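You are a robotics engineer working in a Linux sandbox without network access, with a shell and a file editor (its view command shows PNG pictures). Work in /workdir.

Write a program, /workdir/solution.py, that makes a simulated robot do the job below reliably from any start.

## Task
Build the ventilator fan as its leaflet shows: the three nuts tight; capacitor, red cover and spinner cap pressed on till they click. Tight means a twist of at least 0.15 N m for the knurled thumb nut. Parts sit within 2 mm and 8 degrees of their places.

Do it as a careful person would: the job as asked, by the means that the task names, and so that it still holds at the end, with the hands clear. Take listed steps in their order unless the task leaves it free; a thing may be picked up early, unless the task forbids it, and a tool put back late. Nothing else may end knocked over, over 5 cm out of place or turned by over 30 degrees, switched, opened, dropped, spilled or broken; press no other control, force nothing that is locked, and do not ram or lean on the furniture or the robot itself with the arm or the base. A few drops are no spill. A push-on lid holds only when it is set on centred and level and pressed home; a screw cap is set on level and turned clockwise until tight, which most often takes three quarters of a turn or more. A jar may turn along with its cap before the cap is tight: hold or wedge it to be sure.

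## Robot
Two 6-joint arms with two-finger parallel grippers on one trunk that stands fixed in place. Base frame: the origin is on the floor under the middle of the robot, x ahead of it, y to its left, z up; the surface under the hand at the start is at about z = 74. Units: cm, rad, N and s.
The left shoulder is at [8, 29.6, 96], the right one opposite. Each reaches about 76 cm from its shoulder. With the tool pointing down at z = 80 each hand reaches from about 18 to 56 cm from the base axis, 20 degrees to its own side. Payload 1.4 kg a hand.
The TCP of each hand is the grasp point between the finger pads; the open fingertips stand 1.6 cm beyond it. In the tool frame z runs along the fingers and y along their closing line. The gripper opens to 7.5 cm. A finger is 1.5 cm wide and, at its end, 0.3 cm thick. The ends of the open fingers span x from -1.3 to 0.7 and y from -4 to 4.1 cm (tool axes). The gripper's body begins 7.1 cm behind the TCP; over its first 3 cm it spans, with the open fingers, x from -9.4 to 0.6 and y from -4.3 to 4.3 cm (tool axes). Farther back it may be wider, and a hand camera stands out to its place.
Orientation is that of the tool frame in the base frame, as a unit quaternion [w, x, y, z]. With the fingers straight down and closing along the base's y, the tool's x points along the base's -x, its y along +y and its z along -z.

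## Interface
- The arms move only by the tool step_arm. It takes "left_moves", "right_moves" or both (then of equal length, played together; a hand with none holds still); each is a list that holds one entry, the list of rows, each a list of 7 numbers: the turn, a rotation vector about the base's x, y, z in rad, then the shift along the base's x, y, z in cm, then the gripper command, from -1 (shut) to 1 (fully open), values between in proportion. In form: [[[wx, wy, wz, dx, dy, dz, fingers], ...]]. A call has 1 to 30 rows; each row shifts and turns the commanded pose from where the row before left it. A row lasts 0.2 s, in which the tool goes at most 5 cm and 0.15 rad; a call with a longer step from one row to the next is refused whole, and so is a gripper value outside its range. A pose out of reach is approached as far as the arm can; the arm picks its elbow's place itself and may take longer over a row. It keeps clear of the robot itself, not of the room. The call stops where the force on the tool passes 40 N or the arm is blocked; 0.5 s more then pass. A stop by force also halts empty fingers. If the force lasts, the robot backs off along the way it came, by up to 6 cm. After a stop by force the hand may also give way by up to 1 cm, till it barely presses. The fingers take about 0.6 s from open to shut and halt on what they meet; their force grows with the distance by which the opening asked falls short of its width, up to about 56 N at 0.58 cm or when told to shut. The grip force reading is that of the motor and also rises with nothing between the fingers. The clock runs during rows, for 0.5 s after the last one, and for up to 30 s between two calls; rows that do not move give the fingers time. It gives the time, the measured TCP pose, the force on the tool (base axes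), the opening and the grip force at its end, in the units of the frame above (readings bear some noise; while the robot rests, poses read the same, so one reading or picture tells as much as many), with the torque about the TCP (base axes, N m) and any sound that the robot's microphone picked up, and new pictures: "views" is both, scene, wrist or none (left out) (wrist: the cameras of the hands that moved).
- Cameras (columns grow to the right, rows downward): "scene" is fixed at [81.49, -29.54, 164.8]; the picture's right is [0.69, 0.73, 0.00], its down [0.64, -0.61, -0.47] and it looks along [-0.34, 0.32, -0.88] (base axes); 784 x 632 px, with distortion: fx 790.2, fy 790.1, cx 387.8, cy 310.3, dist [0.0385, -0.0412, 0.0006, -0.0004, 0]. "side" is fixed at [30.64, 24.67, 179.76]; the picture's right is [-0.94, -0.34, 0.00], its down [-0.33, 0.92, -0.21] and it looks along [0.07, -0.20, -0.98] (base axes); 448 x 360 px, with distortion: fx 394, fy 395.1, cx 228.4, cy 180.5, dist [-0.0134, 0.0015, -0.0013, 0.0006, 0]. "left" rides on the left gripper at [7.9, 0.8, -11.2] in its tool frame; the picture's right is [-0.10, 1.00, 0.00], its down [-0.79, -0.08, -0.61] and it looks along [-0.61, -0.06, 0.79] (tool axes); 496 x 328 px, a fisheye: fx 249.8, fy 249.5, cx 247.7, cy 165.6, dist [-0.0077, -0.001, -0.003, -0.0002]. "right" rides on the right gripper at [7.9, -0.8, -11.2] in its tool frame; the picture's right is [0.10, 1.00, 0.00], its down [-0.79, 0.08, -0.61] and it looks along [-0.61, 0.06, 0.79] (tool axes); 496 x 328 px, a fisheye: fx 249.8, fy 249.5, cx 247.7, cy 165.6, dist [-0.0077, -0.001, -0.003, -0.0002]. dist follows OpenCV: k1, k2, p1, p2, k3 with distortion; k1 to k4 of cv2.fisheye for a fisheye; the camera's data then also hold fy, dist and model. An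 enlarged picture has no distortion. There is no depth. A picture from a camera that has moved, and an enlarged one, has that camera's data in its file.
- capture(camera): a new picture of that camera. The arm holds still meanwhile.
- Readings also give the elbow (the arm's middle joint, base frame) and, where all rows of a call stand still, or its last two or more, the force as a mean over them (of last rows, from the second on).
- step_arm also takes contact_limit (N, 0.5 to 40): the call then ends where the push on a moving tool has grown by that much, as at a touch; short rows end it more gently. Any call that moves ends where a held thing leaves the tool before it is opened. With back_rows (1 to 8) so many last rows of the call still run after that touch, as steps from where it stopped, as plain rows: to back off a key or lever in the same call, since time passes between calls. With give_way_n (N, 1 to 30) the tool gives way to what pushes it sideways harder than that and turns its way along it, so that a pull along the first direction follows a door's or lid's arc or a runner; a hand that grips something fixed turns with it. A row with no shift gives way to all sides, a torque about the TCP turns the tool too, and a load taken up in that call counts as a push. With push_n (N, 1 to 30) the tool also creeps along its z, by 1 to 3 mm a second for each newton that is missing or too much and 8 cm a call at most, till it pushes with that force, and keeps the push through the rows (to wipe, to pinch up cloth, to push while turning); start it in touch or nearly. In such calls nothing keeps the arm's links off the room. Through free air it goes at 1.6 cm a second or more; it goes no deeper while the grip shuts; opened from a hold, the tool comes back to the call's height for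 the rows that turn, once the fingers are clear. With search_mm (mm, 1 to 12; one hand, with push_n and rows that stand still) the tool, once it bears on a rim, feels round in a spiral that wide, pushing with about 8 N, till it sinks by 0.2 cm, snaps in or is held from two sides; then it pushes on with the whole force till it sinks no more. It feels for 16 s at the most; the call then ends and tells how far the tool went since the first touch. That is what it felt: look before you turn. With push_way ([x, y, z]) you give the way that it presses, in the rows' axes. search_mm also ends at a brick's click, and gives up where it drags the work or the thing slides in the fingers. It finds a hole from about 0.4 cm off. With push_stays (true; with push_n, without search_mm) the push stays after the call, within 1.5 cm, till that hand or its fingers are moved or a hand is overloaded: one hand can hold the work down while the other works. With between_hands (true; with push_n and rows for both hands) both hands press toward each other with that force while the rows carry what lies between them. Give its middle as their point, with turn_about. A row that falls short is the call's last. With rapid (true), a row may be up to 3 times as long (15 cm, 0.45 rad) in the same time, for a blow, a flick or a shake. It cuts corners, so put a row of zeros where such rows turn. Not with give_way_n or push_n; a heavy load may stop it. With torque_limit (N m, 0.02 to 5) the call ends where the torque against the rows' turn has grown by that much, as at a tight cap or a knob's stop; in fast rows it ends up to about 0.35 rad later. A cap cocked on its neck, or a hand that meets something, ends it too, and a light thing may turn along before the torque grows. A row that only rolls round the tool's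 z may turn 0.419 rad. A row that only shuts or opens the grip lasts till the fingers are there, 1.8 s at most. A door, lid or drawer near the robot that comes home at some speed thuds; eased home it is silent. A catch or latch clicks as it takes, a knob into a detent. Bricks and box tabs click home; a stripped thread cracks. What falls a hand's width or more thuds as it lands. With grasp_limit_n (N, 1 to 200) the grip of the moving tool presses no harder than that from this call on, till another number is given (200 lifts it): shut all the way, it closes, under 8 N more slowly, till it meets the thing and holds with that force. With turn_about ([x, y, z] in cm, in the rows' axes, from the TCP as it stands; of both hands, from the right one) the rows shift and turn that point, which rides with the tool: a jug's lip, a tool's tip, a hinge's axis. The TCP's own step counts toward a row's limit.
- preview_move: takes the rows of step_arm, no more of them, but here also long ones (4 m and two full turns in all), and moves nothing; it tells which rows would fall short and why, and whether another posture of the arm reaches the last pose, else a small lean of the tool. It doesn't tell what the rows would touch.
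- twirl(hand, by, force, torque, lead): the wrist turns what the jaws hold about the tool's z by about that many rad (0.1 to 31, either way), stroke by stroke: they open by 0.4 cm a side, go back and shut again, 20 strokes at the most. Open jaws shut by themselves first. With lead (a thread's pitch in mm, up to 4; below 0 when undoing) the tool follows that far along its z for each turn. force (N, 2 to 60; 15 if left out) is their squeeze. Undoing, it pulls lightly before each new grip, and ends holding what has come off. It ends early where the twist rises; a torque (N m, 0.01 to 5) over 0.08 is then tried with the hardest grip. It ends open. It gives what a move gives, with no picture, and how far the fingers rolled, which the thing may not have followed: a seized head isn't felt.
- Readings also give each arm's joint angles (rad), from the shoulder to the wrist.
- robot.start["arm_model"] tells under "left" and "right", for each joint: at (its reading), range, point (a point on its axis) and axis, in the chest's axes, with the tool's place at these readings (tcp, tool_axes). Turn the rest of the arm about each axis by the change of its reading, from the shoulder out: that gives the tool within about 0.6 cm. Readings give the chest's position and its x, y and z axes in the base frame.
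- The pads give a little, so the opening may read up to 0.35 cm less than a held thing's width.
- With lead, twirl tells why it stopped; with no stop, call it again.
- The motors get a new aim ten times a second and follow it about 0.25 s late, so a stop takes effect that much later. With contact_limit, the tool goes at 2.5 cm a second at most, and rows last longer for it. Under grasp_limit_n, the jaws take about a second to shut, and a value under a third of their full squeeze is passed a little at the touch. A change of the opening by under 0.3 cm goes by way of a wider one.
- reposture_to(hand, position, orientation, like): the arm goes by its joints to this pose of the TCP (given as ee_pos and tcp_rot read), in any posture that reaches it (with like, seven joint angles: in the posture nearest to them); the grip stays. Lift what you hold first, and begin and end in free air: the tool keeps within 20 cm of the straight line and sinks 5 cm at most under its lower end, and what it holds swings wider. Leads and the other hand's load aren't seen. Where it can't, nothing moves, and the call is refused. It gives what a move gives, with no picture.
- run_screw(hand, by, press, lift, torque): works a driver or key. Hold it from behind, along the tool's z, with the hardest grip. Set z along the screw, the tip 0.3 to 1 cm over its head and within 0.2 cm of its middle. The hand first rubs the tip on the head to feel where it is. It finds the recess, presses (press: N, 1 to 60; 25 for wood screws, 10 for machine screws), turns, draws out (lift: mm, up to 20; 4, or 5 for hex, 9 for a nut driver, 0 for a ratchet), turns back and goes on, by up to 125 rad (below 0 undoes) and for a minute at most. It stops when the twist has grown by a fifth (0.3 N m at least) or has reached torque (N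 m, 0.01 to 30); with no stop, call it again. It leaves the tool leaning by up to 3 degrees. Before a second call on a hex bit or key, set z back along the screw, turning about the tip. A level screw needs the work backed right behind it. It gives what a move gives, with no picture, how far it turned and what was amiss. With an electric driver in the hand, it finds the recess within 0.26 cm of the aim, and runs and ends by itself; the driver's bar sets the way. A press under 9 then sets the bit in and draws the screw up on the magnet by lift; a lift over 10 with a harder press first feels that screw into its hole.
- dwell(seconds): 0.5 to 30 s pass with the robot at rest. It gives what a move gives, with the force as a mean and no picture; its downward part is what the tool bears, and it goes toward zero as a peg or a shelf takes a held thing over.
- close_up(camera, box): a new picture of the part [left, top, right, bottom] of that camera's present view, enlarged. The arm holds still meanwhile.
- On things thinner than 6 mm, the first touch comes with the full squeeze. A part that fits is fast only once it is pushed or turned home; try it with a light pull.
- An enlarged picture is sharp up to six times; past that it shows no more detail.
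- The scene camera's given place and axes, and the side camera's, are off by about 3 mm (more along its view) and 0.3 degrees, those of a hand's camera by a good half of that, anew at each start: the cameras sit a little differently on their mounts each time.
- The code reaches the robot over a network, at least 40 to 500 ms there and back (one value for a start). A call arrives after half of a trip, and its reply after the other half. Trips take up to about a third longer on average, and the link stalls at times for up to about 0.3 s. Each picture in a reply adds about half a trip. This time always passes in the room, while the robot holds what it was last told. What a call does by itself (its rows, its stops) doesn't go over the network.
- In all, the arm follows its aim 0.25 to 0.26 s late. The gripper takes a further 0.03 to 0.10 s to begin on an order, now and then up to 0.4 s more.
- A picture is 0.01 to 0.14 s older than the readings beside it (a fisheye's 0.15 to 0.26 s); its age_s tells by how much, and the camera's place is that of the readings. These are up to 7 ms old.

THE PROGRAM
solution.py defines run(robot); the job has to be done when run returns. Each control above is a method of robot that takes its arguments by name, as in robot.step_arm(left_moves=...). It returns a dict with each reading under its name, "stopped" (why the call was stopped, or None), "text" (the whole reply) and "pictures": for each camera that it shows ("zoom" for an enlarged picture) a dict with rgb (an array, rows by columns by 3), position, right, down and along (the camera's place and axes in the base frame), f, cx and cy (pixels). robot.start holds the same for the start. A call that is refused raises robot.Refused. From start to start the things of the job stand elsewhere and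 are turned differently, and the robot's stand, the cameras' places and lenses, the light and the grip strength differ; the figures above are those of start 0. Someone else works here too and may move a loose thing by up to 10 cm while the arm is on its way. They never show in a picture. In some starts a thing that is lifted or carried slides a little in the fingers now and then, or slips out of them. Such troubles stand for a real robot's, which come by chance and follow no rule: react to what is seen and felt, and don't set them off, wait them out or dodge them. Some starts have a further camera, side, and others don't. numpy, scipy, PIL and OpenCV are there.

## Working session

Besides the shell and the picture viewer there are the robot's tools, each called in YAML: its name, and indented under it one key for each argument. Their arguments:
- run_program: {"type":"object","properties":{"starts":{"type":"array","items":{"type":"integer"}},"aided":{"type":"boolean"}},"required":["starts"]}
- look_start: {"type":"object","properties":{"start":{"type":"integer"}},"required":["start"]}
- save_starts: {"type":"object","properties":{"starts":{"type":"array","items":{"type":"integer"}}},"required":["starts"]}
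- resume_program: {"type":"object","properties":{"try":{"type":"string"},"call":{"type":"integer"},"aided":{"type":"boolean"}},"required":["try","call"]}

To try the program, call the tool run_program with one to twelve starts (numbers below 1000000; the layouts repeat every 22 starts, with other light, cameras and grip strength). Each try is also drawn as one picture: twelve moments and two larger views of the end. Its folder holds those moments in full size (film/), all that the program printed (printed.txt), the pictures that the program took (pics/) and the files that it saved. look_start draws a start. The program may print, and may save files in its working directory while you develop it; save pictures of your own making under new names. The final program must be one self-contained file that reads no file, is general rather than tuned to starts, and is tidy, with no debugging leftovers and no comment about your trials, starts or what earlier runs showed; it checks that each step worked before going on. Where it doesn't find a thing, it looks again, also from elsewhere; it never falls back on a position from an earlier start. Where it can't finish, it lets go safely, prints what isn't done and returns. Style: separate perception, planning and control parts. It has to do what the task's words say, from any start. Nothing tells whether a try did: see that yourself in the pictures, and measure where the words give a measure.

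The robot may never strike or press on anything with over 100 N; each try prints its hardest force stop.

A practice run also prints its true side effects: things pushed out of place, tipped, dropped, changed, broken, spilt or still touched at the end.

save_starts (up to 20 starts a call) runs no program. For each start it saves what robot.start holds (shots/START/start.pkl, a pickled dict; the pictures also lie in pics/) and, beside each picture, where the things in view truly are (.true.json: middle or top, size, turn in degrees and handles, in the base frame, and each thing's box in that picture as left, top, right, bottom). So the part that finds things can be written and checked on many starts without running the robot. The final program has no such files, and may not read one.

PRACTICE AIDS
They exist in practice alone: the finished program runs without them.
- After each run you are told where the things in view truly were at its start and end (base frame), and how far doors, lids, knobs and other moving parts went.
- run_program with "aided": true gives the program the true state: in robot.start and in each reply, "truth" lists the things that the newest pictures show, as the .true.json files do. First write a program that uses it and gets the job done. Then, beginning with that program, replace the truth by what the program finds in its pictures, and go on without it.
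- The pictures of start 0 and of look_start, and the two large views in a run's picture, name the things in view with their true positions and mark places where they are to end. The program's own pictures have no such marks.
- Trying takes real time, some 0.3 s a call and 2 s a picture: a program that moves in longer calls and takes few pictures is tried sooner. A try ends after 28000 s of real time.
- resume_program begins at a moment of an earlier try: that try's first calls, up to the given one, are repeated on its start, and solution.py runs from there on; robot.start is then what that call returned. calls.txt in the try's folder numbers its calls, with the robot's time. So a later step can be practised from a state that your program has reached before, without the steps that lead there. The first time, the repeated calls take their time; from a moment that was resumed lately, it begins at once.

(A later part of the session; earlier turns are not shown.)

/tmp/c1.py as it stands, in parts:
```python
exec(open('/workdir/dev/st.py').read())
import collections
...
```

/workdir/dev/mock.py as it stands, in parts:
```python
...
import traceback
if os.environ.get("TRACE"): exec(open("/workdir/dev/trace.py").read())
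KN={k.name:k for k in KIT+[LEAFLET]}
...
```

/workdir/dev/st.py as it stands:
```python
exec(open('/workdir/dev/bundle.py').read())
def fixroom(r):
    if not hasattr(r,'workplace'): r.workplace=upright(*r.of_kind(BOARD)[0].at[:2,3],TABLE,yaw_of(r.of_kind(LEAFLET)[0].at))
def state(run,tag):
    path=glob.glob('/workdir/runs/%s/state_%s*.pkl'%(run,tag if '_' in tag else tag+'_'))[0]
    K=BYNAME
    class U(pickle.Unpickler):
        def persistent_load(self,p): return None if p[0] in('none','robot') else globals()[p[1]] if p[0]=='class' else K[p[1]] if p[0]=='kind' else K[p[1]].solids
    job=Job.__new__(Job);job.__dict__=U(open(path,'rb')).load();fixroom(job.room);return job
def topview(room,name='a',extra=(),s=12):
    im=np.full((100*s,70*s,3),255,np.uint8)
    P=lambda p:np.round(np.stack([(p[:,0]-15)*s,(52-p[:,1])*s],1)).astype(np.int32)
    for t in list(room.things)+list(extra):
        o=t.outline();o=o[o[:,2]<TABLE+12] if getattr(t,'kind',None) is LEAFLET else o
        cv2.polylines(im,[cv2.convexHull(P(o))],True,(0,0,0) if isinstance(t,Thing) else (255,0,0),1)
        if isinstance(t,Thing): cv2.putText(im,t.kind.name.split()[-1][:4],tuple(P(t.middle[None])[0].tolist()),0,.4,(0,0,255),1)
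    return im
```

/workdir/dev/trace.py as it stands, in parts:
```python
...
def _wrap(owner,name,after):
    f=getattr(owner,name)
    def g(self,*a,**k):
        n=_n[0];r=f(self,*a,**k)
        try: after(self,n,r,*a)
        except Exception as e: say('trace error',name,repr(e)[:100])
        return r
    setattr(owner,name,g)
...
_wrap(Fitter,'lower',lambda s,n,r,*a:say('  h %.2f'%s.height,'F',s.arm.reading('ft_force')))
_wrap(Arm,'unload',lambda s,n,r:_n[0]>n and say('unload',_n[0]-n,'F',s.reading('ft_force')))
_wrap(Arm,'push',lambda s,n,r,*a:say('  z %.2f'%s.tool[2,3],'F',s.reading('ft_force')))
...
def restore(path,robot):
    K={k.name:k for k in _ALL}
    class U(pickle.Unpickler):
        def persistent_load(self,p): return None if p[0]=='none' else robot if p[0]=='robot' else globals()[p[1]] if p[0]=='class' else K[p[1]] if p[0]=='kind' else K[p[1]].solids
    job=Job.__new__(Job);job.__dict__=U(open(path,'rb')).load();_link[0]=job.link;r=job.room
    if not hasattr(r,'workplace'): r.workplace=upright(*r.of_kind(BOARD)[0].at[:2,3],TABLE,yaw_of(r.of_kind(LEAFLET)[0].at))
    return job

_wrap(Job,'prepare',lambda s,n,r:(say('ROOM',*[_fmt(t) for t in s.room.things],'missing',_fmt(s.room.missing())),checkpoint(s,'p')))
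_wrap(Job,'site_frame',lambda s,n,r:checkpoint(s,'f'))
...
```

```bash
cd /workdir && cat src/i_arm.py
```

```text
# ======================================================================================
# Control: one arm
# ======================================================================================

STILL = [np.zeros(6)]
STIFFNESS, SAG = 4.5, 0.5


class Setback(Exception):
    """A step did not go as planned; it may be tried again."""


class FrameLost(Setback):
    """The frame has to be found again."""


class Link:
    """The robot and its newest readings. snaps counts the catches heard to take, less those heard to let go."""

    def __init__(self, robot):
        self.robot, self.readings, self.snaps = robot, dict(robot.start), 0

    def call(self, control, **arguments):
        try:
            reply = getattr(self.robot, control)(**arguments)
        except self.robot.Refused as refusal:
            raise Setback(f"the robot refused {control}: {refusal}") from refusal
        self.readings.update(reply)
        heard = " ".join(line for line in reply["text"].splitlines() if line.startswith("heard"))
        self.snaps += ("snap" in heard or "click" in heard) - ("pop" in heard)
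        return reply

    def close_up(self, camera, box):
        return self.call("close_up", camera=camera, box=[int(round(side)) for side in box])["pictures"]["zoom"]

    def scene(self):
        """A sharp view of the whole table, from nine enlarged pictures."""
        whole = self.call("capture", camera="scene")["pictures"]["scene"]
        size = np.array(whole["rgb"].shape[1::-1])
        corners = pixel_grid([0, 0], 0.627 * size, 3)
        return View(stitched(whole, [self.close_up("scene", [*low, *(low + 0.372 * size)]) for low in corners]))


def box_round(pixels, size, margin, aspect=1.0):
    """A box inside a picture of that size, round some pixels, not enlarged more than is sharp."""
    low, high = np.clip([pixels.min(0) - margin, pixels.max(0) + margin], 0, size)
    width = np.clip(max((high - low) * [1, aspect]), size[0] / 6, min(size[0], size[1] * aspect))
    extent = np.array([width, width / aspect])
    corner = np.clip((low + high - extent) / 2, 0, size - extent)
    return [*corner, *(corner + extent)]


class Arm:
    """Moves one hand. Poses of the tool are true ones, as the calibration tells them.

    aim is where the readings are meant to be. What the joints' lag needs on top of that stays in the
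    robot's command from move to move.
    """

    def __init__(self, link, side):
        self.link, self.side = link, side
        self.linkage = Linkage(side, link.readings["chest position"])
        self.optics = link.robot.start["pictures"][side]
        self.parked = folded(0.0 if side == "left" else -0.3)
        self.out_of_view = out_of_view(self.linkage, np.array(link.robot.start["pictures"]["scene"]["position"]))
        self.aim = self.linkage.tool(self.q)
        self.calibration = Calibration(self.linkage, inverse(self.aim) @ camera_pose(self.optics))
        self.calibrated, self.asked = False, WIDEST
        self.load, self.hold, self.grip = None, None, None

    def reading(self, name):
        return self.link.readings[f"{self.side}_{name}"]

    @property
    def q(self):
        return np.delete(self.reading("joint angles"), 2)

    @property
    def tool(self):
        return self.calibration.tool(self.q)

    @property
    def opening(self):
        return self.reading("gripper_width")

    @property
    def load_pose(self):
        return self.tool @ inverse(self.hold)

    @property
    def lost_load(self):
        return self.load is not None and self.opening < max(0.12, 0.6 * (self.grip.width - self.grip.slack) - 0.1)

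    def is_near(self, tool):
        offset = offset_between(self.tool, tool)
        return norm(offset[:3]) < 3.5 and norm(offset[3:]) < 0.25

    def joints_for(self, tool):
        """The joint readings for a pose or, if that is just too far, for one a little nearer."""
        inward = unit(self.linkage.base - tool[:3, 3])
        for pull in np.arange(0, 2, 0.15):
            if (q := self.calibration.readings(shifted(tool, pull * inward), -0.1)) is not None:
                return q
        raise Setback(f"the {self.side} arm cannot reach that far")

    def send(self, rows, **options):
        """Plays rows of shifts and turns. It gives why the arm was stopped, if it was."""
        fingers = float(np.clip(2 * self.asked / WIDEST - 1, -1, 1))
        for first in range(0, len(rows), 30):
            moves = [[*map(float, row[3:]), *map(float, row[:3]), fingers] for row in rows[first:first + 30]]
            reply = self.link.call("step_arm", **{f"{self.side}_moves": [moves]}, **options)
            stopped = reply["stopped"] or "leant on" in reply["text"] and "it touched something"
            cut_short = stopped or "out of reach" in reply["text"]
            if cut_short:
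                self.aim = self.linkage.tool(self.q)
            if self.lost_load:
                raise Setback(f"the {self.load.kind.name} slipped out of the fingers")
            if cut_short:
                return stopped or None
        return None

    def play(self, joints, wait=0, rest=0, **options):
        aims = [self.aim] + [self.linkage.tool(q) for q in joints]
        self.aim = aims[-1]
        return self.send(wait * STILL + [offset_between(a, b) for a, b in itertools.pairwise(aims)] + rest * STILL,
                         **options)

    def follow(self, path, speed=18.0):
        """Goes through some joint readings. It starts and ends gently, and lets the arm catch up at corners."""
        fine = np.vstack([strung(np.array(path), 0.02), path[-1]])
        tools = [self.linkage.tool(q) for q in fine]
        steps = np.array([offset_between(a, b) for a, b in itertools.pairwise(tools)])
        bends = np.r_[0, norm(np.diff(unit(steps[:, :3]), axis=0))] if len(path) > 2 else 0
        durations = np.maximum(norm(steps[:, :3]) / speed, norm(steps[:, 3:]) / 0.65) + 0.2 * bends
        times = np.r_[0, np.cumsum(durations + 1e-9)]
        count = int(times[-1] / 0.2) + 3
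        pace = np.minimum(np.minimum(np.arange(count), np.arange(count)[::-1]) * 0.4 + 0.25, 1)
        at_times = np.cumsum(pace) / pace.sum() * times[-1]
        self.aim = tools[0]
        joints = np.column_stack([np.interp(at_times, times, column) for column in fine.T])
        if stopped := self.play(joints, rest=1):
            raise Setback(f"the {self.side} arm was stopped on its way: {stopped}")

    def glide(self, goal, speed=5.0, spin=0.5, **options):
        """Goes straight to a pose. It gives why the arm was stopped, if it was."""
        start = self.calibration.tool(self.linkage.joints(self.aim))
        offset = offset_between(start, goal)
        count = int(max(norm(offset[:3]) / (0.2 * speed), norm(offset[3:]) / (0.2 * spin))) + 1
        return self.play([self.joints_for(nudged(start, offset * (k + 1) / count)) for k in range(count)], **options)

    def nudge(self, offset, rows=2):
        """Moves the command by a small offset from where the tool is, and leaves the aim as it was."""
        step = offset_between(self.linkage.tool(self.q), self.linkage.tool(self.joints_for(nudged(self.tool, offset))))
        rows = max(rows, int(max(norm(step[:3]), norm(step[3:]) / 0.1)) + 1)
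        return self.send([step / rows] * rows + STILL)

    def close_in(self, goal, way=-EZ, stride=0.5, careful=1.5):
        """Comes to a pose along a line in short strides, making up for the joints' lag at each.

        Going on in one direction keeps the joints' friction the same. It gives how far off the hand ends.
        """
        idle, before = 0, np.inf
        for count in range(9):
            error = offset_between(self.tool, goal)
            left = error[:3] @ way
            idle, before = idle + (left > before - 0.08), left
            if count and left < 0.1 or idle > 2 or idle and self.reading("ft_force") @ way < -15:
                break
            advance = left - careful if left > careful + stride else left / max(np.ceil(left / stride - 0.2), 1)
            gain = 0.7 if count else 0.9
            if self.nudge(np.r_[gain * (error[:3] - left * way) + advance * way, gain * error[3:] * (count < 2)]):
                return np.inf
        self.aim = self.linkage.tool(self.joints_for(goal))
        return norm(offset_between(self.tool, goal)[:3])

    def back_to(self, goal):
        """Draws the hand back to a pose, however far its command has run on into what it touched."""
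        for _ in range(3):
            way = goal[:3, 3] - self.tool[:3, 3]
            self.aim = self.linkage.tool(self.q)
            self.glide(shifted(goal, 0.6 * unit(way)), rest=1)
            if (goal[:3, 3] - self.tool[:3, 3]) @ unit(way) < 0.7:
                return

    def set_fingers(self, opening):
        self.asked = opening
        self.send(2 * STILL)

    def ease_off(self):
        self.send(10 * STILL, push_n=1, push_way=[0, 0, -1])
        self.aim[2, 3] = self.reading("ee_pos")[2] - np.clip(self.reading("mean force")[2] / STIFFNESS, 0, 1.5)

    def unload(self, force):
        """Raises the command till the hand presses down with less than a force."""
        height = self.reading("ee_pos")[2]
        for _ in range(5):
            if self.reading("ft_force")[2] < force or self.reading("ee_pos")[2] > height + 0.15:
                return
            self.aim = shifted(self.aim, 0.4 * EZ)
            self.send([np.r_[0.4 * EZ, 0, 0, 0]] + STILL)

    def push(self, force, seconds):
        """Pushes straight down, then eases off to a light touch."""
        self.send(round(seconds / 0.2) * STILL, push_n=force, push_way=[0, 0, -1])
        self.ease_off()

    def wiggle(self, force):
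        """Bears down for a moment while the aim circles, too little to slide but enough to free a jam."""
        depth = self.aim[2, 3] - self.reading("ee_pos")[2] + force / STIFFNESS
        angles = np.arange(15) * np.pi / 3
        swell = np.minimum(np.minimum(np.arange(15), np.arange(15)[::-1]) / 2, 1)
        path = np.stack([0.4 * np.cos(angles), 0.4 * np.sin(angles), -depth + 0 * angles], 1) * swell[:, None]
        self.send([np.r_[step, 0, 0, 0] for step in np.diff(path, axis=0)])

    def picture_of(self, points, margin=1.0):
        """A picture round some points, and the joint readings when it was taken."""
        camera = self.tool @ self.calibration.lens()
        local = carry(inverse(camera), points)
        across = norm(local[:, :2])
        pixels = local[:, :2] * (np.arctan2(across, local[:, 2]) / across)[:, None] * self.optics["f"]
        pixels += [self.optics["cx"], self.optics["cy"]]
        size = np.array(self.optics["rgb"].shape[1::-1])
        margin *= self.optics["f"] / norm(local.mean(0))
        picture = self.link.close_up(self.side, box_round(pixels, size, margin))
        q = self.linkage.joints(camera_pose(picture) @ inverse(self.calibration.mount))
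        return picture, self.q if q is None else q
```

```bash
cd /workdir && sed -n 1,400p src/j_job.py
```

```text
# ======================================================================================
# Control: looking, taking and putting down
# ======================================================================================

class Bench:
    """Both arms at the table."""

    def __init__(self, robot):
        self.link = Link(robot)
        self.arms = [Arm(self.link, side) for side in SIDES]
        self.room = Room()

    def move(self, arm, goal):
        """Brings an arm to some joint readings. Where the robot cuts the way short, it goes on from there."""
        for _ in range(3):
            arm.follow(route(self.room, arm, goal))
            if arm.is_near(arm.calibration.tool(goal)):
                return
        raise Setback(f"the {arm.side} arm does not get to where it should")

    def fold(self, arm, posture):
        if np.abs(arm.q - posture).max() > 0.1:
            self.move(arm, posture)

    def park(self, *arms):
        for arm in arms:
            self.fold(arm, arm.parked)

    def scene(self):
        """The scene camera's view, with the arms out of its way."""
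        for arm in sorted(self.arms, key=lambda arm: arm.tool[2, 3]):
            self.fold(arm, arm.out_of_view)
        return self.link.scene()

    def travel(self, arm, tool, opening=None):
        """Brings a hand to a pose, and its empty fingers to an opening as soon as they have room for that."""
        self.park(*(other for other in self.arms if other is not arm))
        if opening is not None:
            if abs(opening - arm.opening) > 0.3 and (q := room_to_open(self.room, arm, opening)) is not None:
                self.move(arm, q)
            arm.asked = opening
        self.move(arm, arm.joints_for(tool))

    def calibrate(self, arm):
        """Before an arm's first work, its camera looks at the frame from several sides."""
        if arm.calibrated:
            return
        frame, seen = self.room.frame, 0
        for swerve, tilt, distance in ((0, 0.1, 32), (1.1, 0, 28), (-1.1, 0, 28), (0, 0.6, 30)):
            if (tool := viewpoint(self.room, arm, frame.at[:3, 3], distance, swerve, tilt)) is not None:
                self.travel(arm, tool)
                frame.error = 0.15
                seen += self.look_at(arm, frame, again=seen > 0)
        if seen < 2:
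            raise FrameLost("the hand does not see the frame")
        arm.calibrated = True

    def in_view(self, arm, *besides):
        if arm.load:
            arm.load.at = arm.load_pose
        return [thing for thing in self.room.without(*besides) if norm(thing.middle - arm.tool[:3, 3]) < 30]

    def look_at(self, arm, thing, least=0.22, again=False):
        """Corrects a thing's pose from a hand's picture. It tells whether the thing is there."""
        shot = arm.picture_of(thing.outline(), 0.8 + 2 * thing.error + (thing.rival is not None))
        return locate(arm.calibration, shot, thing, arm.opening, self.in_view(arm, thing), least, again)

    def look_at_frame(self, arm):
        for error in (self.room.frame.error, 1.0):
            self.room.frame.error = error
            if self.look_at(arm, self.room.frame):
                return
        raise FrameLost("the frame is not where it was")

    def sight(self, arm, thing, spread):
        shot = arm.picture_of(thing.outline(), 0.8)
        return sight(arm.calibration, shot, thing, spread, arm.opening, self.in_view(arm, thing))

    def look_at_part(self, arm, part):
        shot = arm.picture_of(part.outline(), 0.8)
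        return misfit_of(arm.calibration, shot, part, arm.opening, self.in_view(arm, part))

    def look_at_load(self, arm):
        others = self.in_view(arm, arm.load)
        shot = arm.picture_of(arm.load.outline(), 0.8)
        hold = locate_held(arm.calibration, shot, arm.load, arm.hold, arm.grip.hold[:3, 3], arm.opening, others)
        if hold is None:
            raise Setback(f"the {arm.load.kind.name} does not lie right in the fingers")
        arm.hold = hold

    def survey(self):
        """Looks for missing things with the scene camera."""
        view = self.scene()
        for frame in self.room.of_kind(FRAME):
            if (seen := frame_in_scene(view, frame, 1.0)) is not None:
                view.at = shifted(view.at, (frame.at[:3, 3] - seen[:3, 3]) * [1, 1, 0])
        Finder(view, self.room).find_missing()

    def nearest_arm(self, point):
        return min(self.arms, key=lambda arm: norm(point - arm.linkage.base))

    def hover(self, point, distance, swerve=0.0, arm=None):
        """Brings a hand to where its camera sees a point, and gives that arm."""
        arm = arm or self.nearest_arm(point)
        if (tool := viewpoint(self.room, arm, point, distance, swerve, 0.25)) is not None:
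            self.travel(arm, tool, WIDEST)
        return arm

    def finder(self, arm, point, radius, room):
        picture, q = arm.picture_of(point + radius * np.array([EX, -EX, EY, -EY]), 0)
        tool = arm.calibration.tool(q)
        return Finder(View(picture, tool @ arm.calibration.lens()), room, gripper_body(tool, arm.opening))

    def search(self, arm, point, radius, kinds):
        """Looks for missing things round a point with a hand's camera, and gives those that a closer look bears out."""
        known = list(self.room.things)
        self.finder(arm, point, radius, self.room).find_missing(kinds)
        for thing in self.room.without(*known):
            there = self.look_at(arm, thing, 0.24)
            if not there or any(other.kind is thing.kind and other.distance(thing.middle) < 0.3 for other in known):
                self.room.things.remove(thing)
        return self.room.without(*known)

    def sweep(self, kinds):
        """Searches the whole table with the hands' cameras till nothing of these kinds is missing.

        If something still is then, finds that were set aside come back.
        """
        for point in self.room.search_points():
            self.clear_doubts(kinds)
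            if not set(kinds) & set(self.room.missing()):
                return
            for thing in self.search(self.hover(point, 28), point, 12, kinds):
                thing.doubtful = thing.kind is not FRAME
        self.clear_doubts(kinds)
        self.room.take_back(kinds)

    def find(self, kind):
        count = len(self.room.of_kind(kind))
        self.survey()
        self.clear_doubts([kind])
        if len(self.room.of_kind(kind)) == count:
            self.sweep([kind])
        if len(self.room.of_kind(kind)) == count:
            self.room.ruled_out.clear()
            raise Setback(f"the {kind.name} is not to be found")

    def clear_doubts(self, kinds):
        for _ in range(2):
            for thing in self.room.loose():
                if thing.doubtful and thing.kind in kinds:
                    self.reconsider(thing)

    def identify(self, arm, thing):
        """Tells a white thing from the others. If it proves to be one of them, the two change their kinds."""
        free = self.room.missing() + [other.kind for other in self.room.loose()]
        kinds = [kind for kind in dict.fromkeys(free) if kind.patch[0] == thing.kind.patch[0] == "white"]
        if len(kinds) > 1:
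            kind = self.finder(arm, thing.middle, 6, self.room.cleared_of(thing)).likeliest_kind(thing, kinds)
            for other in self.room.loose(kind) if kind is not thing.kind else []:
                other.change_to(thing.kind)
                other.doubtful = True
            thing.change_to(kind)

    def find_again(self, arm, thing):
        """Looks for a thing where it was, and then round about. It gives what takes its place in the room."""
        self.room.things.remove(thing)
        found = self.search(arm, thing.middle, 3 + thing.kind.radius + thing.kind.height / 2, [thing.kind])
        if found or thing.misses >= 3 or not self.look_at(arm, thing, 0.3):
            for other in found or self.search(arm, thing.middle, 13, [thing.kind]):
                moved = norm(other.middle - thing.middle) > 1.5
                other.doubtful, other.misses = other.doubtful or moved, 0 if moved else thing.misses
                return other
            self.room.things.append(thing)
            return None
        self.room.things.append(thing)
        return thing

    def reconsider(self, thing):
        """Looks afresh, from near by, at a thing. It may lie otherwise, or be gone. Unclear finds need a second side."""
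        thing.doubtful, thing.error, seen_at = True, 0.6, None
        for swerve in (0, 0.9, -0.9):
            arm = self.hover(thing.middle, 22, self.swerve_for(thing) + swerve)
            for board in self.room.of_kind(BOARD):
                if abs(footprint_distance(board, thing.middle[None])) < thing.kind.radius + 2:
                    self.look_at(arm, board)
            if seen_at is not None and self.look_at(arm, thing, 0.4):
                thing.doubtful = False
                return
            self.identify(arm, thing)
            if found := self.find_again(arm, thing):
                thing = found
                if not thing.doubtful or seen_at is not None and norm(thing.middle - seen_at) < 0.9:
                    thing.doubtful = False
                    return
                seen_at = thing.middle
            elif swerve and seen_at is None:
                break
        self.room.rule_out(thing, for_good=seen_at is None)

    def swerve_for(self, thing):
        """A thing that lies on its side is best seen from one of its ends."""
        way, axis = thing.middle - self.nearest_arm(thing.middle).linkage.base, thing.at[:3, 2]
        swerve = wrap(np.arctan2(axis[1], axis[0]) - np.arctan2(way[1], way[0]), np.pi)
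        return np.clip(swerve, -1, 1) if thing.kind is FUSE and abs(axis[2]) < 0.5 else 0.0

    def missed(self, thing, why):
        thing.misses += 1
        return Setback(why)

    def aim_at(self, errand):
        """Brings the hand near a thing, and looks at it and its neighbours till the grip is certain."""
        arm, thing = errand.arm, errand.thing
        for _ in range(3):
            grip = errand.grip
            self.travel(arm, grip.lookout, grip.opening)
            for other in self.room.without(thing, *self.room.of_kind(LEAFLET)):
                if hand_clearance(self.room, grip.tool, grip.opening, [other])[0] < 0.3 + other.error:
                    self.look_at(arm, other)
            if not self.look_at(arm, thing):
                thing.doubtful = True
                raise self.missed(thing, f"the {thing.kind.name} is not where it was")
            if not errand.plan(arm.tool).grip:
                break
            if norm(offset_between(arm.tool, errand.grip.lookout) * [1, 1, 0.5, 5, 5, 5]) < 2.5:
                return
        raise self.missed(thing, f"no good grip on the {thing.kind.name}")

    def reach_in(self, errand):
        """Brings the fingers to a grip. Where they only just clear the ground, they go on till they touch it."""
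        self.aim_at(errand)
        arm, thing, grip = errand.arm, errand.thing, errand.grip
        arm.asked = grip.opening
        error = offset_between(arm.tool, grip.tool)
        if norm(np.cross(error[:3], grip.way)) > 0.6 or norm(error[3:]) > 0.08:
            arm.glide(grip.before(grip.back), rest=1)
        gap = gripper_body(grip.tool, grip.opening).outline()[:, 2].min() - self.room.support(thing.middle)
        goal = shifted(grip.tool, -0.15 * EZ * (gap < 0.2))
        if arm.close_in(goal, grip.way, careful=np.clip(grip.back - 1.3, 1.0, 2.2)) > 0.6:
            arm.back_to(grip.before(grip.back))
            thing.error = 0.6
            raise self.missed(thing, f"the fingers do not get to the {thing.kind.name}")

    def take(self, errand):
        """Grips a thing and lifts it."""
        self.reach_in(errand)
        errand.arm.unload(14)
        arm, thing, grip, tool = errand.arm, errand.thing, errand.grip, errand.arm.tool
        arm.set_fingers(0)
        if not -0.45 - grip.slack < arm.opening - grip.width < 0.25:
            arm.set_fingers(grip.opening)
            arm.back_to(grip.before(grip.back))
            thing.doubtful = True
            raise self.missed(thing, f"the fingers missed the {thing.kind.name}")
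        arm.load, arm.hold, arm.grip = thing, inverse(grip.start) @ tool, grip
        arm.back_to(shifted(tool, (way_up(self.room, thing) + grip.lift) * EZ))
        thing.misses += 1
        if not isinstance(errand, Moving):
            self.look_at_load(arm)
        thing.misses = 0

    def rake(self, errand):
        self.reach_in(errand)
        arm, thing, grip = errand.arm, errand.thing, errand.grip
        arm.glide(shifted(grip.end, -(0.7 if grip.on_top else 0.3) * EZ), 2.5, rest=1)
        arm.back_to(shifted(grip.end, grip.back * EZ - 0.1 * grip.stroke))
        thing.at, thing.doubtful, thing.misses = shifted(thing.at, grip.stroke), True, 0

    def let_go(self, arm):
        """Opens the fingers once the hand hardly presses, so that it does not sink, and draws it back."""
        arm.unload(3.6)
        thing, tool = arm.load, arm.tool
        thing.at, arm.load = arm.load_pose, None
        arm.set_fingers(widest_opening(self.room, tool, arm.opening, self.room.without(thing)))
        self.withdraw(arm, tool, thing)

    def withdraw(self, arm, tool, thing):
        back = max(way_out(self.room, tool, other) for other in [thing, *self.room.around(thing)])
        arm.back_to(backed_off(tool, back))

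    def put_down(self, arm, place):
        """Puts the held thing down at a place or, with none, where it was taken from."""
        thing, place = arm.load, arm.grip.start if place is None else place
        turned_over = angle_between(place[:3, 2], arm.grip.start[:3, 2]) > 0.5 and abs(place[2, 2]) > 0.9
        self.travel(arm, shifted(place @ arm.hold, 2 * EZ))
        with contextlib.suppress(Setback):
            self.look_at_load(arm)
        arm.close_in(shifted(place @ arm.hold, 0.4 * EZ), careful=0.5)
        if thing.kind is FRAME and place is not arm.grip.start and arm.load_pose[2, 3] > place[2, 3] + 1.1:
            for other in self.room.loose():
                other.doubtful |= norm(other.middle - place[:3, 3]) < 20
            raise Setback("something lies under the frame")
        arm.glide(shifted(place @ arm.hold, -0.3 * EZ), 2.0, rest=1)
        self.let_go(arm)
        thing.at = place
        fall = thing.outline()[:, 2].min() - self.room.cleared_of(thing).support(thing.middle)
        thing.at, thing.error = shifted(place, -fall * EZ), 0.3
        thing.doubtful = not self.look_at(arm, thing) or turned_over and not thing.kind.two_ended

    def shift(self, errand):
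        if isinstance(errand, Raking):
            self.rake(errand)
        else:
            self.take(errand)
            self.put_down(errand.arm, errand.destination())


# ======================================================================================
# Control: fitting a part
# ======================================================================================

PECKS = [(0, 0), (0, 0), (0.18, 0), (-0.18, 0), (0, 0.16), (0, -0.16), (0.34, 0), (-0.34, 0),
         (0.2, 0.18), (-0.2, -0.18), (0.2, -0.18), (-0.2, 0.18)]
THREAD_START, PITCH, TIGHT = 0.5, 0.08, 0.26


class Fitter:
    """One arm puts one part into its place on the frame."""

    def __init__(self, bench, arm, step, thing):
        self.bench, self.room, self.arm, self.step, self.thing = bench, bench.room, arm, step, thing
        self.place, self.aside, self.snaps = step.place, np.zeros(3), bench.link.snaps
        self.arrived, self.turns = False, 0.0

    @property
    def clicked(self):
        return self.bench.link.snaps > self.snaps

    @property
    def height(self):
        """How far the held part is over its seat."""
        return self.arm.load_pose[2, 3] - (self.room.frame.at @ self.place)[2, 3]

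    @property
    def rotor(self):
        return self.room.of_kind(ROTOR)[0]

    def seat(self, height=0.0):
        """The part's pose so far over its place; near the shaft's tip it follows the shaft's lean."""
        frame = self.room.frame.at
        at = shifted(frame @ self.place, height * EZ)
        if self.step.on_shaft:
            tip = carry(self.rotor.at, ROTOR.height * EZ)
            at = shifted(at, (tip - frame[:3, 3]) * [1, 1, 0] * np.clip((at[2, 3] - tip[2]) / 3 + 1.3, 0, 1))
        return at

    def tool_at(self, height):
        return shifted(self.seat(height), self.aside) @ self.arm.hold

    def look_at_shaft(self):
        """Finds how the rotor leans in its bearing."""
        self.rotor.at = self.room.frame.at @ pose(None, ROTOR_FOOT * EZ)
        play = 0.008 if any(part.kind is SHIELD for part in self.room.frame.fitted) else 0.025
        fit = self.bench.sight(self.arm, self.rotor, spread_of([0.03, 0.03, 0.04], play, pivot=0.7 * EZ))
        if fit.score > 0.15:
            self.rotor.at = fit.at

    def take_aim(self, gate):
        self.bench.look_at_load(self.arm)
        self.bench.look_at_frame(self.arm)
        if self.step.on_shaft and gate == self.step.gates[0]:
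            self.look_at_shaft()

    def lower(self, height):
        """Lowers the held part to a height over its seat, a little at a time. It tells whether it got there."""
        level, stride = self.height, 1.0
        while level > height:
            level, stride = max(level - stride, height), 2.0
            self.arm.glide(self.tool_at(level - 0.3), 3.0, rest=1)
            for force in (6, 9, None):
                if self.height < level + 0.22:
                    break
                if force is None:
                    return False
                self.arm.wiggle(force)
        return True

    def press_in(self):
        """Presses the held part in from its last gate. It tells whether it went in."""
        gate = self.step.gates[-1]
        self.lower(max(gate - 0.45, 0))
        for force in (14, 22, 30):
            if self.clicked or self.height > gate - 0.15 and force > 14:
                break
            self.arm.push(force, 2.4)
        return self.clicked or self.height < 0.1

    def pass_gate(self, gate, height):
        """Lowers the held part past a gate; where it lands on a rim, it tries again a little aside."""
        middle, across = self.aside, unit(self.tool_at(0)[:3, 1] * [1, 1, 0])
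        for peck, (along, aside) in enumerate(PECKS):
            self.aside = middle + along * np.cross(across, EZ) + aside * across
            if peck:
                self.arm.back_to(self.tool_at(gate + 1.6))
            if peck or gate == self.step.gates[0]:
                self.take_aim(gate)
            if self.arm.close_in(self.tool_at(gate + 0.3)) > 1.2:
                break
            if self.press_in() if self.step.clicks and gate == self.step.gates[-1] else self.lower(height):
                return
```

```bash
cd /workdir && sed -n 400,700p src/j_job.py
```

```text
                return
        raise Setback(f"the {self.step.kind.name} does not go in")

    def set_in(self, errand):
        """Brings the held part to its place, as far down as the fingers can take it."""
        release = errand.destination()
        if release is None:
            raise Setback(f"no way to set the {self.step.kind.name} in")
        self.place = inverse(self.room.frame.at) @ release
        short = THREAD_START - 0.05 if self.step.kind is NUT else self.place[2, 3] - self.step.place[2, 3]
        self.place[:3, 3] = self.step.place[:3, 3]
        gates = self.step.gates
        self.bench.travel(self.arm, self.tool_at(gates[0] + 2.2))
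        self.arrived = True
        for gate, height in zip(gates, [gate + 0.7 for gate in gates[1:]] + [short]):
            self.pass_gate(gate, height)
        self.aside = np.zeros(3)

    def look_from_above(self, swerve=0.0):
        self.bench.hover(self.seat()[:3, 3], 20, swerve, self.arm)

    def misfit(self):
        """How far over its seat the part is seen, and its tilt; None if it is not seen there from any side."""
        for swerve in (0.7, -0.7, None):
            self.bench.look_at_frame(self.arm)
            self.thing.at = self.seat()
            if (seen := self.bench.look_at_part(self.arm, self.thing)) or swerve is None:
                return seen
            self.look_from_above(swerve)

    def press_home(self, height, force):
        """Presses on the part's top with the fingertips."""
        arm, hold = self.arm, pose(DOWN, EZ * (self.thing.kind.height + FINGERTIP))
        places = [(0.0, at) for at in turns_of(self.seat(), 0)]
        place, _ = best_release(self.room, arm, hold, self.step.rim - 0.6, places, 4, self.room.without(self.thing))
        if place is None:
            raise Setback(f"no room to press the {self.step.kind.name} home")
        above = shifted(place @ hold, EZ * max(height + 2, self.step.gates[0] - self.thing.kind.height + 1.5))
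        self.bench.travel(arm, above, self.step.rim)
        arm.close_in(shifted(place @ hold, EZ * (height + 0.2)))
        arm.push(force, 3.0)
        arm.back_to(above)

    def secure(self):
        """Presses the part home till it sits. It tells whether the part is seen in its place at all."""
        forces = (20, 28, 35) if self.step.clicks else (6, 12, 20)
        for presses in range(len(forces) + 1):
            if (seen := self.misfit()) is None:
                return False
            height, tilt = seen
            sits = height < 0.17 + 0.06 * presses and tilt < 0.1 + 0.02 * presses
            if self.clicked or sits and (not self.step.clicks or presses == len(forces)):
                return True
            if presses < len(forces):
                self.press_home(max(height, 0), forces[presses])
        raise Setback(f"the {self.step.kind.name} does not sit right")

    @property
    def nut_height(self):
        return max(THREAD_START - PITCH * self.turns, 0)

    def regrip_nut(self, look):
        """Opens the fingers, turns the hand back and centres it on the nut again."""
        arm = self.arm
        arm.asked = NUT_OPENING
        arm.glide(self.tool_at(self.nut_height + 0.1), spin=1.6, wait=1, rest=1, rapid=True)
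        if look:
            self.bench.look_at_frame(arm)
        goal = self.tool_at(self.nut_height)
        for _ in range(2):
            error = offset_between(arm.tool, goal)
            if 0.18 < max(norm(error[:2]), abs(error[2])) < 0.7:
                arm.nudge(0.8 * error, 1)
        if norm(offset_between(arm.tool, goal)[:3]) > 0.4:
            arm.back_to(self.tool_at(3))
            arm.close_in(goal)

    def turn_nut(self, angle, gently):
        """Grips the nut and turns it clockwise. It tells whether that took a tight nut's twist."""
        arm, start = self.arm, self.arm.tool
        sinking = PITCH * angle / (2 * np.pi) + 0.4 * (self.turns < 1)
        end = turned(self.tool_at(self.nut_height - sinking), -angle * EZ, self.seat()[:3, 3])
        arm.asked = 0
        stopped = arm.glide(end, spin=0.6 if gently else 1.4, wait=1, rest=1, torque_limit=TIGHT, rapid=not gently)
        twist = arm.reading("wrist_torque")[2]
        self.turns += (wrap(yaw_of(start @ inverse(arm.tool)) - 2) + 2) / (2 * np.pi)
        if stopped:
            arm.send([np.r_[SAG * EZ, 0, 0, 0]])
        return bool(stopped) or twist > TIGHT + 0.04

    def reach_nut(self):
        """Brings the hand that can make the longer strokes to the nut. It gives the angle of a stroke."""
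        hold, things = pose(DOWN, (FINGERTIP + 0.5) * EZ), self.room.without(self.thing)
        strokes = {arm: nut_stroke(self.room, arm, self.step, hold, things) for arm in self.bench.arms}
        arm = self.arm = max(strokes, key=lambda arm: strokes[arm][1] + 0.4 * (arm is self.arm))
        start, angle = strokes[arm]
        if start is None:
            raise Setback("no room to turn the nut")
        self.place, arm.hold = inverse(self.room.frame.at) @ start, hold
        self.bench.travel(arm, self.tool_at(3), NUT_OPENING)
        self.bench.look_at_frame(arm)
        arm.close_in(self.tool_at(self.nut_height))
        return angle

    def screw_on(self):
        """Turns the nut down its stud stroke by stroke till it is tight. It tells whether the nut is there at all."""
        angle, stalls = self.reach_nut(), 0
        for stroke in range(90):
            self.thing.at = self.seat(self.nut_height)
            gently = self.nut_height < 0.06 or stalls > 0
            if stroke:
                self.regrip_nut(stroke % 3 == 1 or gently)
            stalls = stalls + 1 if self.turn_nut(min(angle, 2.0) if gently else angle, gently) else 0
            there = abs(self.arm.opening - 2.1) < 0.25
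            if not there or stalls == 2 or self.turns > 11:
                break
        tool = self.arm.tool
        self.arm.set_fingers(NUT_OPENING)
        self.bench.withdraw(self.arm, tool, self.thing)
        if there and stalls < 2:
            raise Setback("the nut does not get tight")
        return there

    def finish(self):
        """Makes the part fast and leaves it. It tells whether the part is seen or felt in its place."""
        if self.arm.load:
            self.bench.let_go(self.arm)
        elif self.step.kind is not NUT:
            self.look_from_above()
        return self.screw_on() if self.step.kind is NUT else self.secure()


# ======================================================================================
# Control: the job
# ======================================================================================

class Job(Bench):
    def __init__(self, robot):
        super().__init__(robot)
        self.steps, self.setback = leaflet(), None

    @property
    def undone(self):
        return [step for step in self.steps if not step.done]

    def prepare(self):
        """Finds all things."""
        if {FRAME, BOARD} & set(self.room.missing()):
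            self.survey()
        self.sweep([FRAME])
        if {FRAME, BOARD} & set(self.room.missing()):
            raise Setback("the frame or the board is not to be seen")
        for arm in self.arms:
            self.calibrate(arm)
        self.sweep(KIT)

    def site_frame(self):
        """Stands the frame where both arms work well, after clearing that place."""
        self.clear_doubts(KIT)
        if (site := choose_site(self.room, self.arms)) is None or site is self.room.frame.at:
            return
        for thing in in_the_way(self.room, site):
            if not (errand := removal(self.room, self.arms, thing, [Thing(FRAME, site)])):
                raise Setback(f"no way to move the {thing.kind.name} aside")
            self.shift(errand)
        if not (errand := first_feasible([Siting(self.room, arm, site) for arm in self.arms])):
            raise Setback("no way to move the frame")
        self.shift(errand)

    def fetch(self, step):
        """Gets a part into a hand in a way that suits its place, and gives that errand."""
        things = self.room.loose(step.kind)
        if things and all(thing.misses > 3 for thing in things):
            self.room.rule_out(things[0], for_good=False)
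            self.find(step.kind)
        for _ in range(9):
            self.clear_doubts([step.kind])
            if not (errand := next_errand(self.room, self.arms, step)):
                for thing in self.room.loose(step.kind):
                    self.reconsider(thing)
                errand = roundabout_errand(self.room, self.arms, step)
            if isinstance(errand, Fitting):
                self.take(errand)
                return errand
            if errand:
                self.shift(errand)
            elif step.kind in self.room.missing():
                self.find(step.kind)
            else:
                for thing in self.room.loose(step.kind):
                    thing.misses += 1
                raise Setback(f"no way to take the {step.kind.name}")
        raise Setback(f"the {step.kind.name} does not come to lie well")

    def bring(self, step):
        """Fetches a part and sets it in. One that slips out right over its place may have fallen into it."""
        errand = self.fetch(step)
        arm, fitter = errand.arm, Fitter(self, errand.arm, step, errand.thing)
        try:
            fitter.set_in(errand)
        except Setback:
            if not (arm.lost_load and fitter.arrived):
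                raise
            arm.load, arm.asked, fitter.aside = None, arm.grip.opening, np.zeros(3)
            arm.back_to(fitter.tool_at(step.gates[0] + 3))
        self.room.frame.fitted.append(errand.thing)
        step.fitter = fitter

    def fit(self):
        """Does the next step. If a part for the shaft is not in place then, the one before it is checked again."""
        step = self.undone[0]
        if not step.fitter:
            self.bring(step)
        step.done = step.fitter.finish()
        if not step.done:
            part, step.fitter = step.fitter.thing, None
            self.room.frame.fitted.remove(part)
            self.room.things.remove(part)
            self.room.last_missed = part.middle
            if step.on_shaft:
                self.steps[self.steps.index(step) - 1].done = False
            self.survey()
            raise Setback(f"the {step.kind.name} is not in its place")

    def look_over(self):
        """Makes sure that the parts which show on the finished fan are still in their places."""
        for step in self.steps:
            if step.kind in (CAPACITOR, COVER, PROPELLER):
                step.fitter.look_from_above()
                step.done = step.fitter.misfit() is not None

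    def find_frame(self, lost):
        frames = self.room.of_kind(FRAME)
        if frames and frames[0].fitted:
            if lost:
                if (at := frame_in_scene(self.scene(), frames[0], 5)) is not None:
                    frames[0].move_to(at)
                    frames[0].error = 0.8
        elif not frames or lost or frames[0].doubtful and frames[0].misses:
            self.room.things = self.room.without(*frames)
            self.survey()
            self.sweep([FRAME])
            if FRAME in self.room.missing():
                raise Setback("the frame is not to be seen")

    def recover(self, setback):
        """Gets the hands clear and empty again, and makes sure of the frame."""
        for arm in self.arms:
            if arm.lost_load:
                self.room.things.remove(arm.load)
                self.room.last_missed, arm.load = arm.tool[:3, 3], None
            if arm.tool[2, 3] < TABLE + 15 and (q := raised(arm, arm.tool, TABLE + 16)) is not None:
                arm.back_to(arm.calibration.tool(q))
            if arm.load and arm.load.kind in (FRAME, ROTOR):
                self.put_down(arm, None)
            elif arm.load:
                self.put_down(arm, Errand(self.room, arm, arm.load).destination())
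        self.find_frame(isinstance(setback, FrameLost))

    def attempt(self, work, *arguments, tries=6):
        """Does a piece of work, and after a setback does it again. It tells whether it got done."""
        for _ in range(tries):
            try:
                if self.setback:
                    self.recover(self.setback)
                self.setback = None
                work(*arguments)
                return True
            except Setback as setback:
                print(f"Setback: {setback}.")
                self.setback = setback
        return False

    def build(self):
        if self.attempt(self.prepare):
            self.attempt(self.site_frame)
            for _ in range(len(self.steps) + 4):
                if not self.undone or not self.attempt(self.fit, tries=10):
                    break
            if not self.undone:
                self.attempt(self.look_over)
        self.attempt(self.park, *self.arms)


def run(robot):
    job = Job(robot)
    job.build()
    names = ", ".join(step.kind.name for step in job.undone)
    print(f"Not done: {names}." if names else "The fan is built.")
```

```bash
cd /workdir && export OPENBLAS_NUM_THREADS=1 && python - <<'E'
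import re
p='dev/trace.py';s=open(p).read()
s=s.replace("_wrap(Arm,'unload',lambda s,n,r:","_wrap(Arm,'unload',lambda s,n,r,*a:")
s=s.replace("    return job\n\n_wrap(Job,'prepare'","    if not hasattr(r,'set_aside'): r.set_aside=[]\n    return job\n\n_wrap(Job,'prepare'")
open(p,'w').write(s)
p='dev/st.py';s=open(p).read()
s=s.replace("def fixroom(r):\n","def fixroom(r):\n    if not hasattr(r,'set_aside'): r.set_aside=[]\n")
open(p,'w').write(s)
E
grep -n "set_aside" dev/trace.py dev/st.py; cat /tmp/r1.py; cat /tmp/c1.py; cat dev/mock.py; ls found*.pkl; grep -n "def strung" -A12 src/a_geometry.py; grep -n "def unit" -A4 src/a_geometry.py
```

```text
dev/trace.py:104:    if not hasattr(r,'set_aside'): r.set_aside=[]
dev/st.py:3:    if not hasattr(r,'set_aside'): r.set_aside=[]
exec(open('/workdir/dev/st.py').read())
run='020_start299'
job=state(run,'f');p=state(run,'p');room=job.room
R=pickle.load(open(f'/workdir/runs/{run}/replies.pkl','rb')) if 0 else None
arm=job.arms[1];site=room.frame.at.copy();room.frame.at=p.room.frame.at.copy()
e=Siting(room,arm,site).plan();g=e.grip
print(g.tool,e.cost,room.of_kind(ROTOR)[0].middle,site)
tool=shifted(g.tool,1.4*EZ);arm.link.readings['right_joint angles']=np.insert(arm.calibration.readings(tool,-.1),2,0)
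arm.load,arm.hold,arm.grip=room.frame,g.hold,g;arm.link.readings['right_gripper_width']=6.67;arm.asked=0
goal=arm.joints_for(shifted(site@g.hold,2*EZ))
for h in (80,84,88,92,96):
    print(h,[None if (q:=raised(arm,t,h)) is None else arm.calibration.tool(q)[:3,3] for t in (arm.tool,arm.calibration.tool(goal))])
path=route(room,arm,goal)
print([arm.calibration.tool(q)[:3,3] for q in path])
print(np.array([load_clearance(room,FRAME,arm.calibration.tool(q)@inverse(arm.hold),room.without(room.frame)) for q in strung(np.array(path),.04)]))
cv2.imwrite('/workdir/v/top.png',topview(room,extra=[Thing(FRAME,site)],s=8))
exec(open('/workdir/dev/st.py').read())
import collections
job=state('020_start303',sys.argv[1]);room=job.room;cap=room.loose(CAP)[0];arm=job.arms[0];step=job.steps[-1]
print(cap.at,cap.misses,cap.outline()[:,2].min())
def why(e):
    c=collections.Counter()
    for g in e.grips():
        if reach_cost(arm,None,.4*min(cap.misses,3),g) is None: c['reach']+=1
        elif entry_cost(room,cap,g) is None: c['entry']+=1
        elif lookout_cost(room,arm,cap,g) is None: c['look']+=1
        else: c['ok']+=1
    return dict(c)
for dz in (0,TABLE-cap.outline()[:,2].min()):
  cap.at=shifted(cap.at,dz*EZ)
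  for m in (0,1,3):
    cap.misses=m
    for e in ways_on(room,arm,cap,step,job.arms)[2:]:
        t0=time.time();print(dz,m,type(e).__name__,why(e),e.plan().cost,time.time()-t0)
    print(Raking(room,arm,cap,job.arms).plan().cost)
exec(open('/workdir/dev/lib.py').read())
import traceback
if os.environ.get("TRACE"): exec(open("/workdir/dev/trace.py").read())
KN={k.name:k for k in KIT+[LEAFLET]}
class Mock:
    class Refused(Exception): pass
    def __init__(s,k):
        s.start=pickle.load(open(f'/workdir/shots/{k%22}/start.pkl','rb'));s.t=0;s.calls=0;s.pics=0;s.worst=[]
        s.L={h:Linkage(h,s.start['chest position']) for h in SIDES};s.q={h:np.delete(s.start[h+'_joint angles'],2) for h in SIDES};s.cmd={h:s.L[h].tool(s.q[h]) for h in SIDES};s.w={h:7.5 for h in SIDES};s.job=None;s.want=0;s.stop=False;s.ctx=''
    def step_arm(s,**k):
        h='left' if 'left_moves' in k else 'right';rows=k[h+'_moves'][0];assert 1<=len(rows)<=30;m=3 if k.get('rapid') else 1;arm=[a for a in s.job.arms if a.side==h][0]
        stopped=None
        if 'torque_limit' in k and s.fitter.turns>6.1: rows=rows[:2];stopped='torque'
        for r in rows:
            r=np.array(r);assert norm(r[:3])<=.15*m+1e-9 and norm(r[3:6])<=5*m,(r,s.ctx)
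            s.cmd[h]=nudged(s.cmd[h],np.r_[r[3:6],r[:3]]);q=s.L[h].joints(s.cmd[h])
            if q is None or limit_margin(q)<-.01: s.worst.append('LIMIT %s %s'%(s.ctx,q))
            if q is not None: s.q[h]=q
            s.w[h]=(r[6]+1)/2*7.5 if r[6]>-1 else s.want-.1
            if s.travelling:
                c=min(hand_clearance(s.job.room,arm.calibration.tool(s.q[h]),min(s.w[h],7.5),s.job.room.without(arm.load)))
                if c<0:
                    tl=arm.calibration.tool(s.q[h]);who=[t.kind.name for t in s.job.room.without(arm.load) if hand_clearance(s.job.room,tl,min(s.w[h],7.5),[t])[0]<0]
                    s.worst.append('HIT %s %s %s %.1f %s w%.1f'%(s.ctx[:4],h[0],who,c,tl[:3,3].round(0),s.w[h]))
        s.t+=len(rows)*.2+.8;s.calls+=1
        return {'t':s.t,'stopped':stopped,'text':'heard: snap' if k.get('push_n',0)>10 else '',h+'_joint angles':np.insert(s.q[h],2,0),h+'_gripper_width':s.w[h],h+'_ee_pos':s.cmd[h][:3,3],h+'_mean force':np.zeros(3),h+'_ft_force':np.zeros(3),h+'_wrist_torque':np.zeros(3)}
    travelling=False
def layout(k):
    k=int(k)
    if os.path.exists(f'/workdir/dev/found{k}.pkl'): T=[Thing(KN[n],at) for n,at in pickle.load(open(f'/workdir/dev/found{k}.pkl','rb'))]
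    return T
def simulate(k,verbose):
    R=Mock(k);job=Job(R);R.job=job;log=[];t0=time.process_time()
    def pic(n=1): R.pics+=n;R.t+=.6*n
    def look_at(arm,thing,least=0,again=False): pic();thing.error=.25;thing.rival=None;return True
    def survey():
        [job.fold(a,a.out_of_view) for a in job.arms];pic(10)
        if not job.room.things: job.room.things=layout(k);job.room.workplace=upright(*job.room.of_kind(BOARD)[0].at[:2,3],TABLE,yaw_of(job.room.of_kind(LEAFLET)[0].at))
    job.look_at=look_at;job.survey=survey;job.look_at_load=lambda arm:(job.in_view(arm),pic());job.sight=lambda arm,t,s:(pic(),Fit(t.at,.5,1,s))[1];job.sweep=lambda k:None;job.look_at_part=lambda a,p:(pic(),(0.,0.))[1]
    job.reconsider=lambda t:setattr(t,'doubtful',False)
    take=job.take
    def take2(e):
        R.ctx=e.thing.kind.name;aim=job.aim_at
        def aim2(e): r=aim(e);R.want=e.grip.width;return r
        job.aim_at=aim2
        try: take(e)
        finally: job.aim_at=aim
        log.append('%s%s%s'%({'Fitting':'','Errand':'UP:','Moving':'MOVE:','Tipping':'TIP:','Siting':'SITE:'}[type(e).__name__],e.thing.kind.name.split()[-1][:3],e.arm.side[0].upper())+('%d'%np.degrees(angle_between(e.grip.tool[:3,2],-EZ)) if e.grip.tool[2,2]>-.99 else '')+('(%.1f)'%e.cost if e.cost>3.5 else '')+(str(e.site[:2,3].round(0)) if isinstance(e,Siting) else ''))
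    job.take=take2
    rake=job.rake
    def rake2(e): rake(e);log.append('RAKE:%s%s%d%s'%(e.thing.kind.name.split()[-1][:3],e.arm.side[0].upper(),np.degrees(angle_between(e.grip.tool[:3,2],-EZ)),e.grip.stroke.round(0)))
    job.rake=rake2
    trav=job.travel
    def trav2(arm,tool,opening=None):
        R.travelling=True
        try: trav(arm,tool,opening)
        finally: R.travelling=False
    job.travel=trav2
    so=Fitter.screw_on
    def so2(f):
        R.fitter=f;c=R.calls;r=so(f);log.append('[%d]'%(R.calls-c));return r
    Fitter.screw_on=so2
    have=[t.kind for t in layout(k)];skip=[]
    for st in job.steps:
        if st.kind in have: have.remove(st.kind)
        else: skip.append(st)
    job.steps=[s for s in job.steps if s not in skip]
    if any(s.kind is ROTOR for s in skip): job.steps=[s for s in job.steps if not s.on_shaft]
    if os.environ.get('STEPS'): job.steps=job.steps[:int(os.environ['STEPS'])]
    att=job.attempt;job.attempt=lambda w,*a,tries=0:att(w,*a,tries=2)
    job.build();undone=[s.kind.name for s in job.undone];Fitter.screw_on=so
    print(k,'t%d calls %d pics %d cpu %d'%(R.t,R.calls,R.pics,time.process_time()-t0),'UNDONE %s'%undone[:1] if undone else '',' '.join(log),list(dict.fromkeys(w[:70] for w in R.worst))[:4] or '',flush=True)
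if __name__=='__main__':
    for k in sys.argv[1:]:
        try: simulate(int(k),0)
        except Exception: print(k,traceback.format_exc()[-900:])
88:def unit(vector):
89-    vector = np.asarray(vector, float)
90-    return vector / np.maximum(norm(vector), 1e-12)[..., None]
91-
92-ls: cannot access 'found*.pkl': No such file or directory
```

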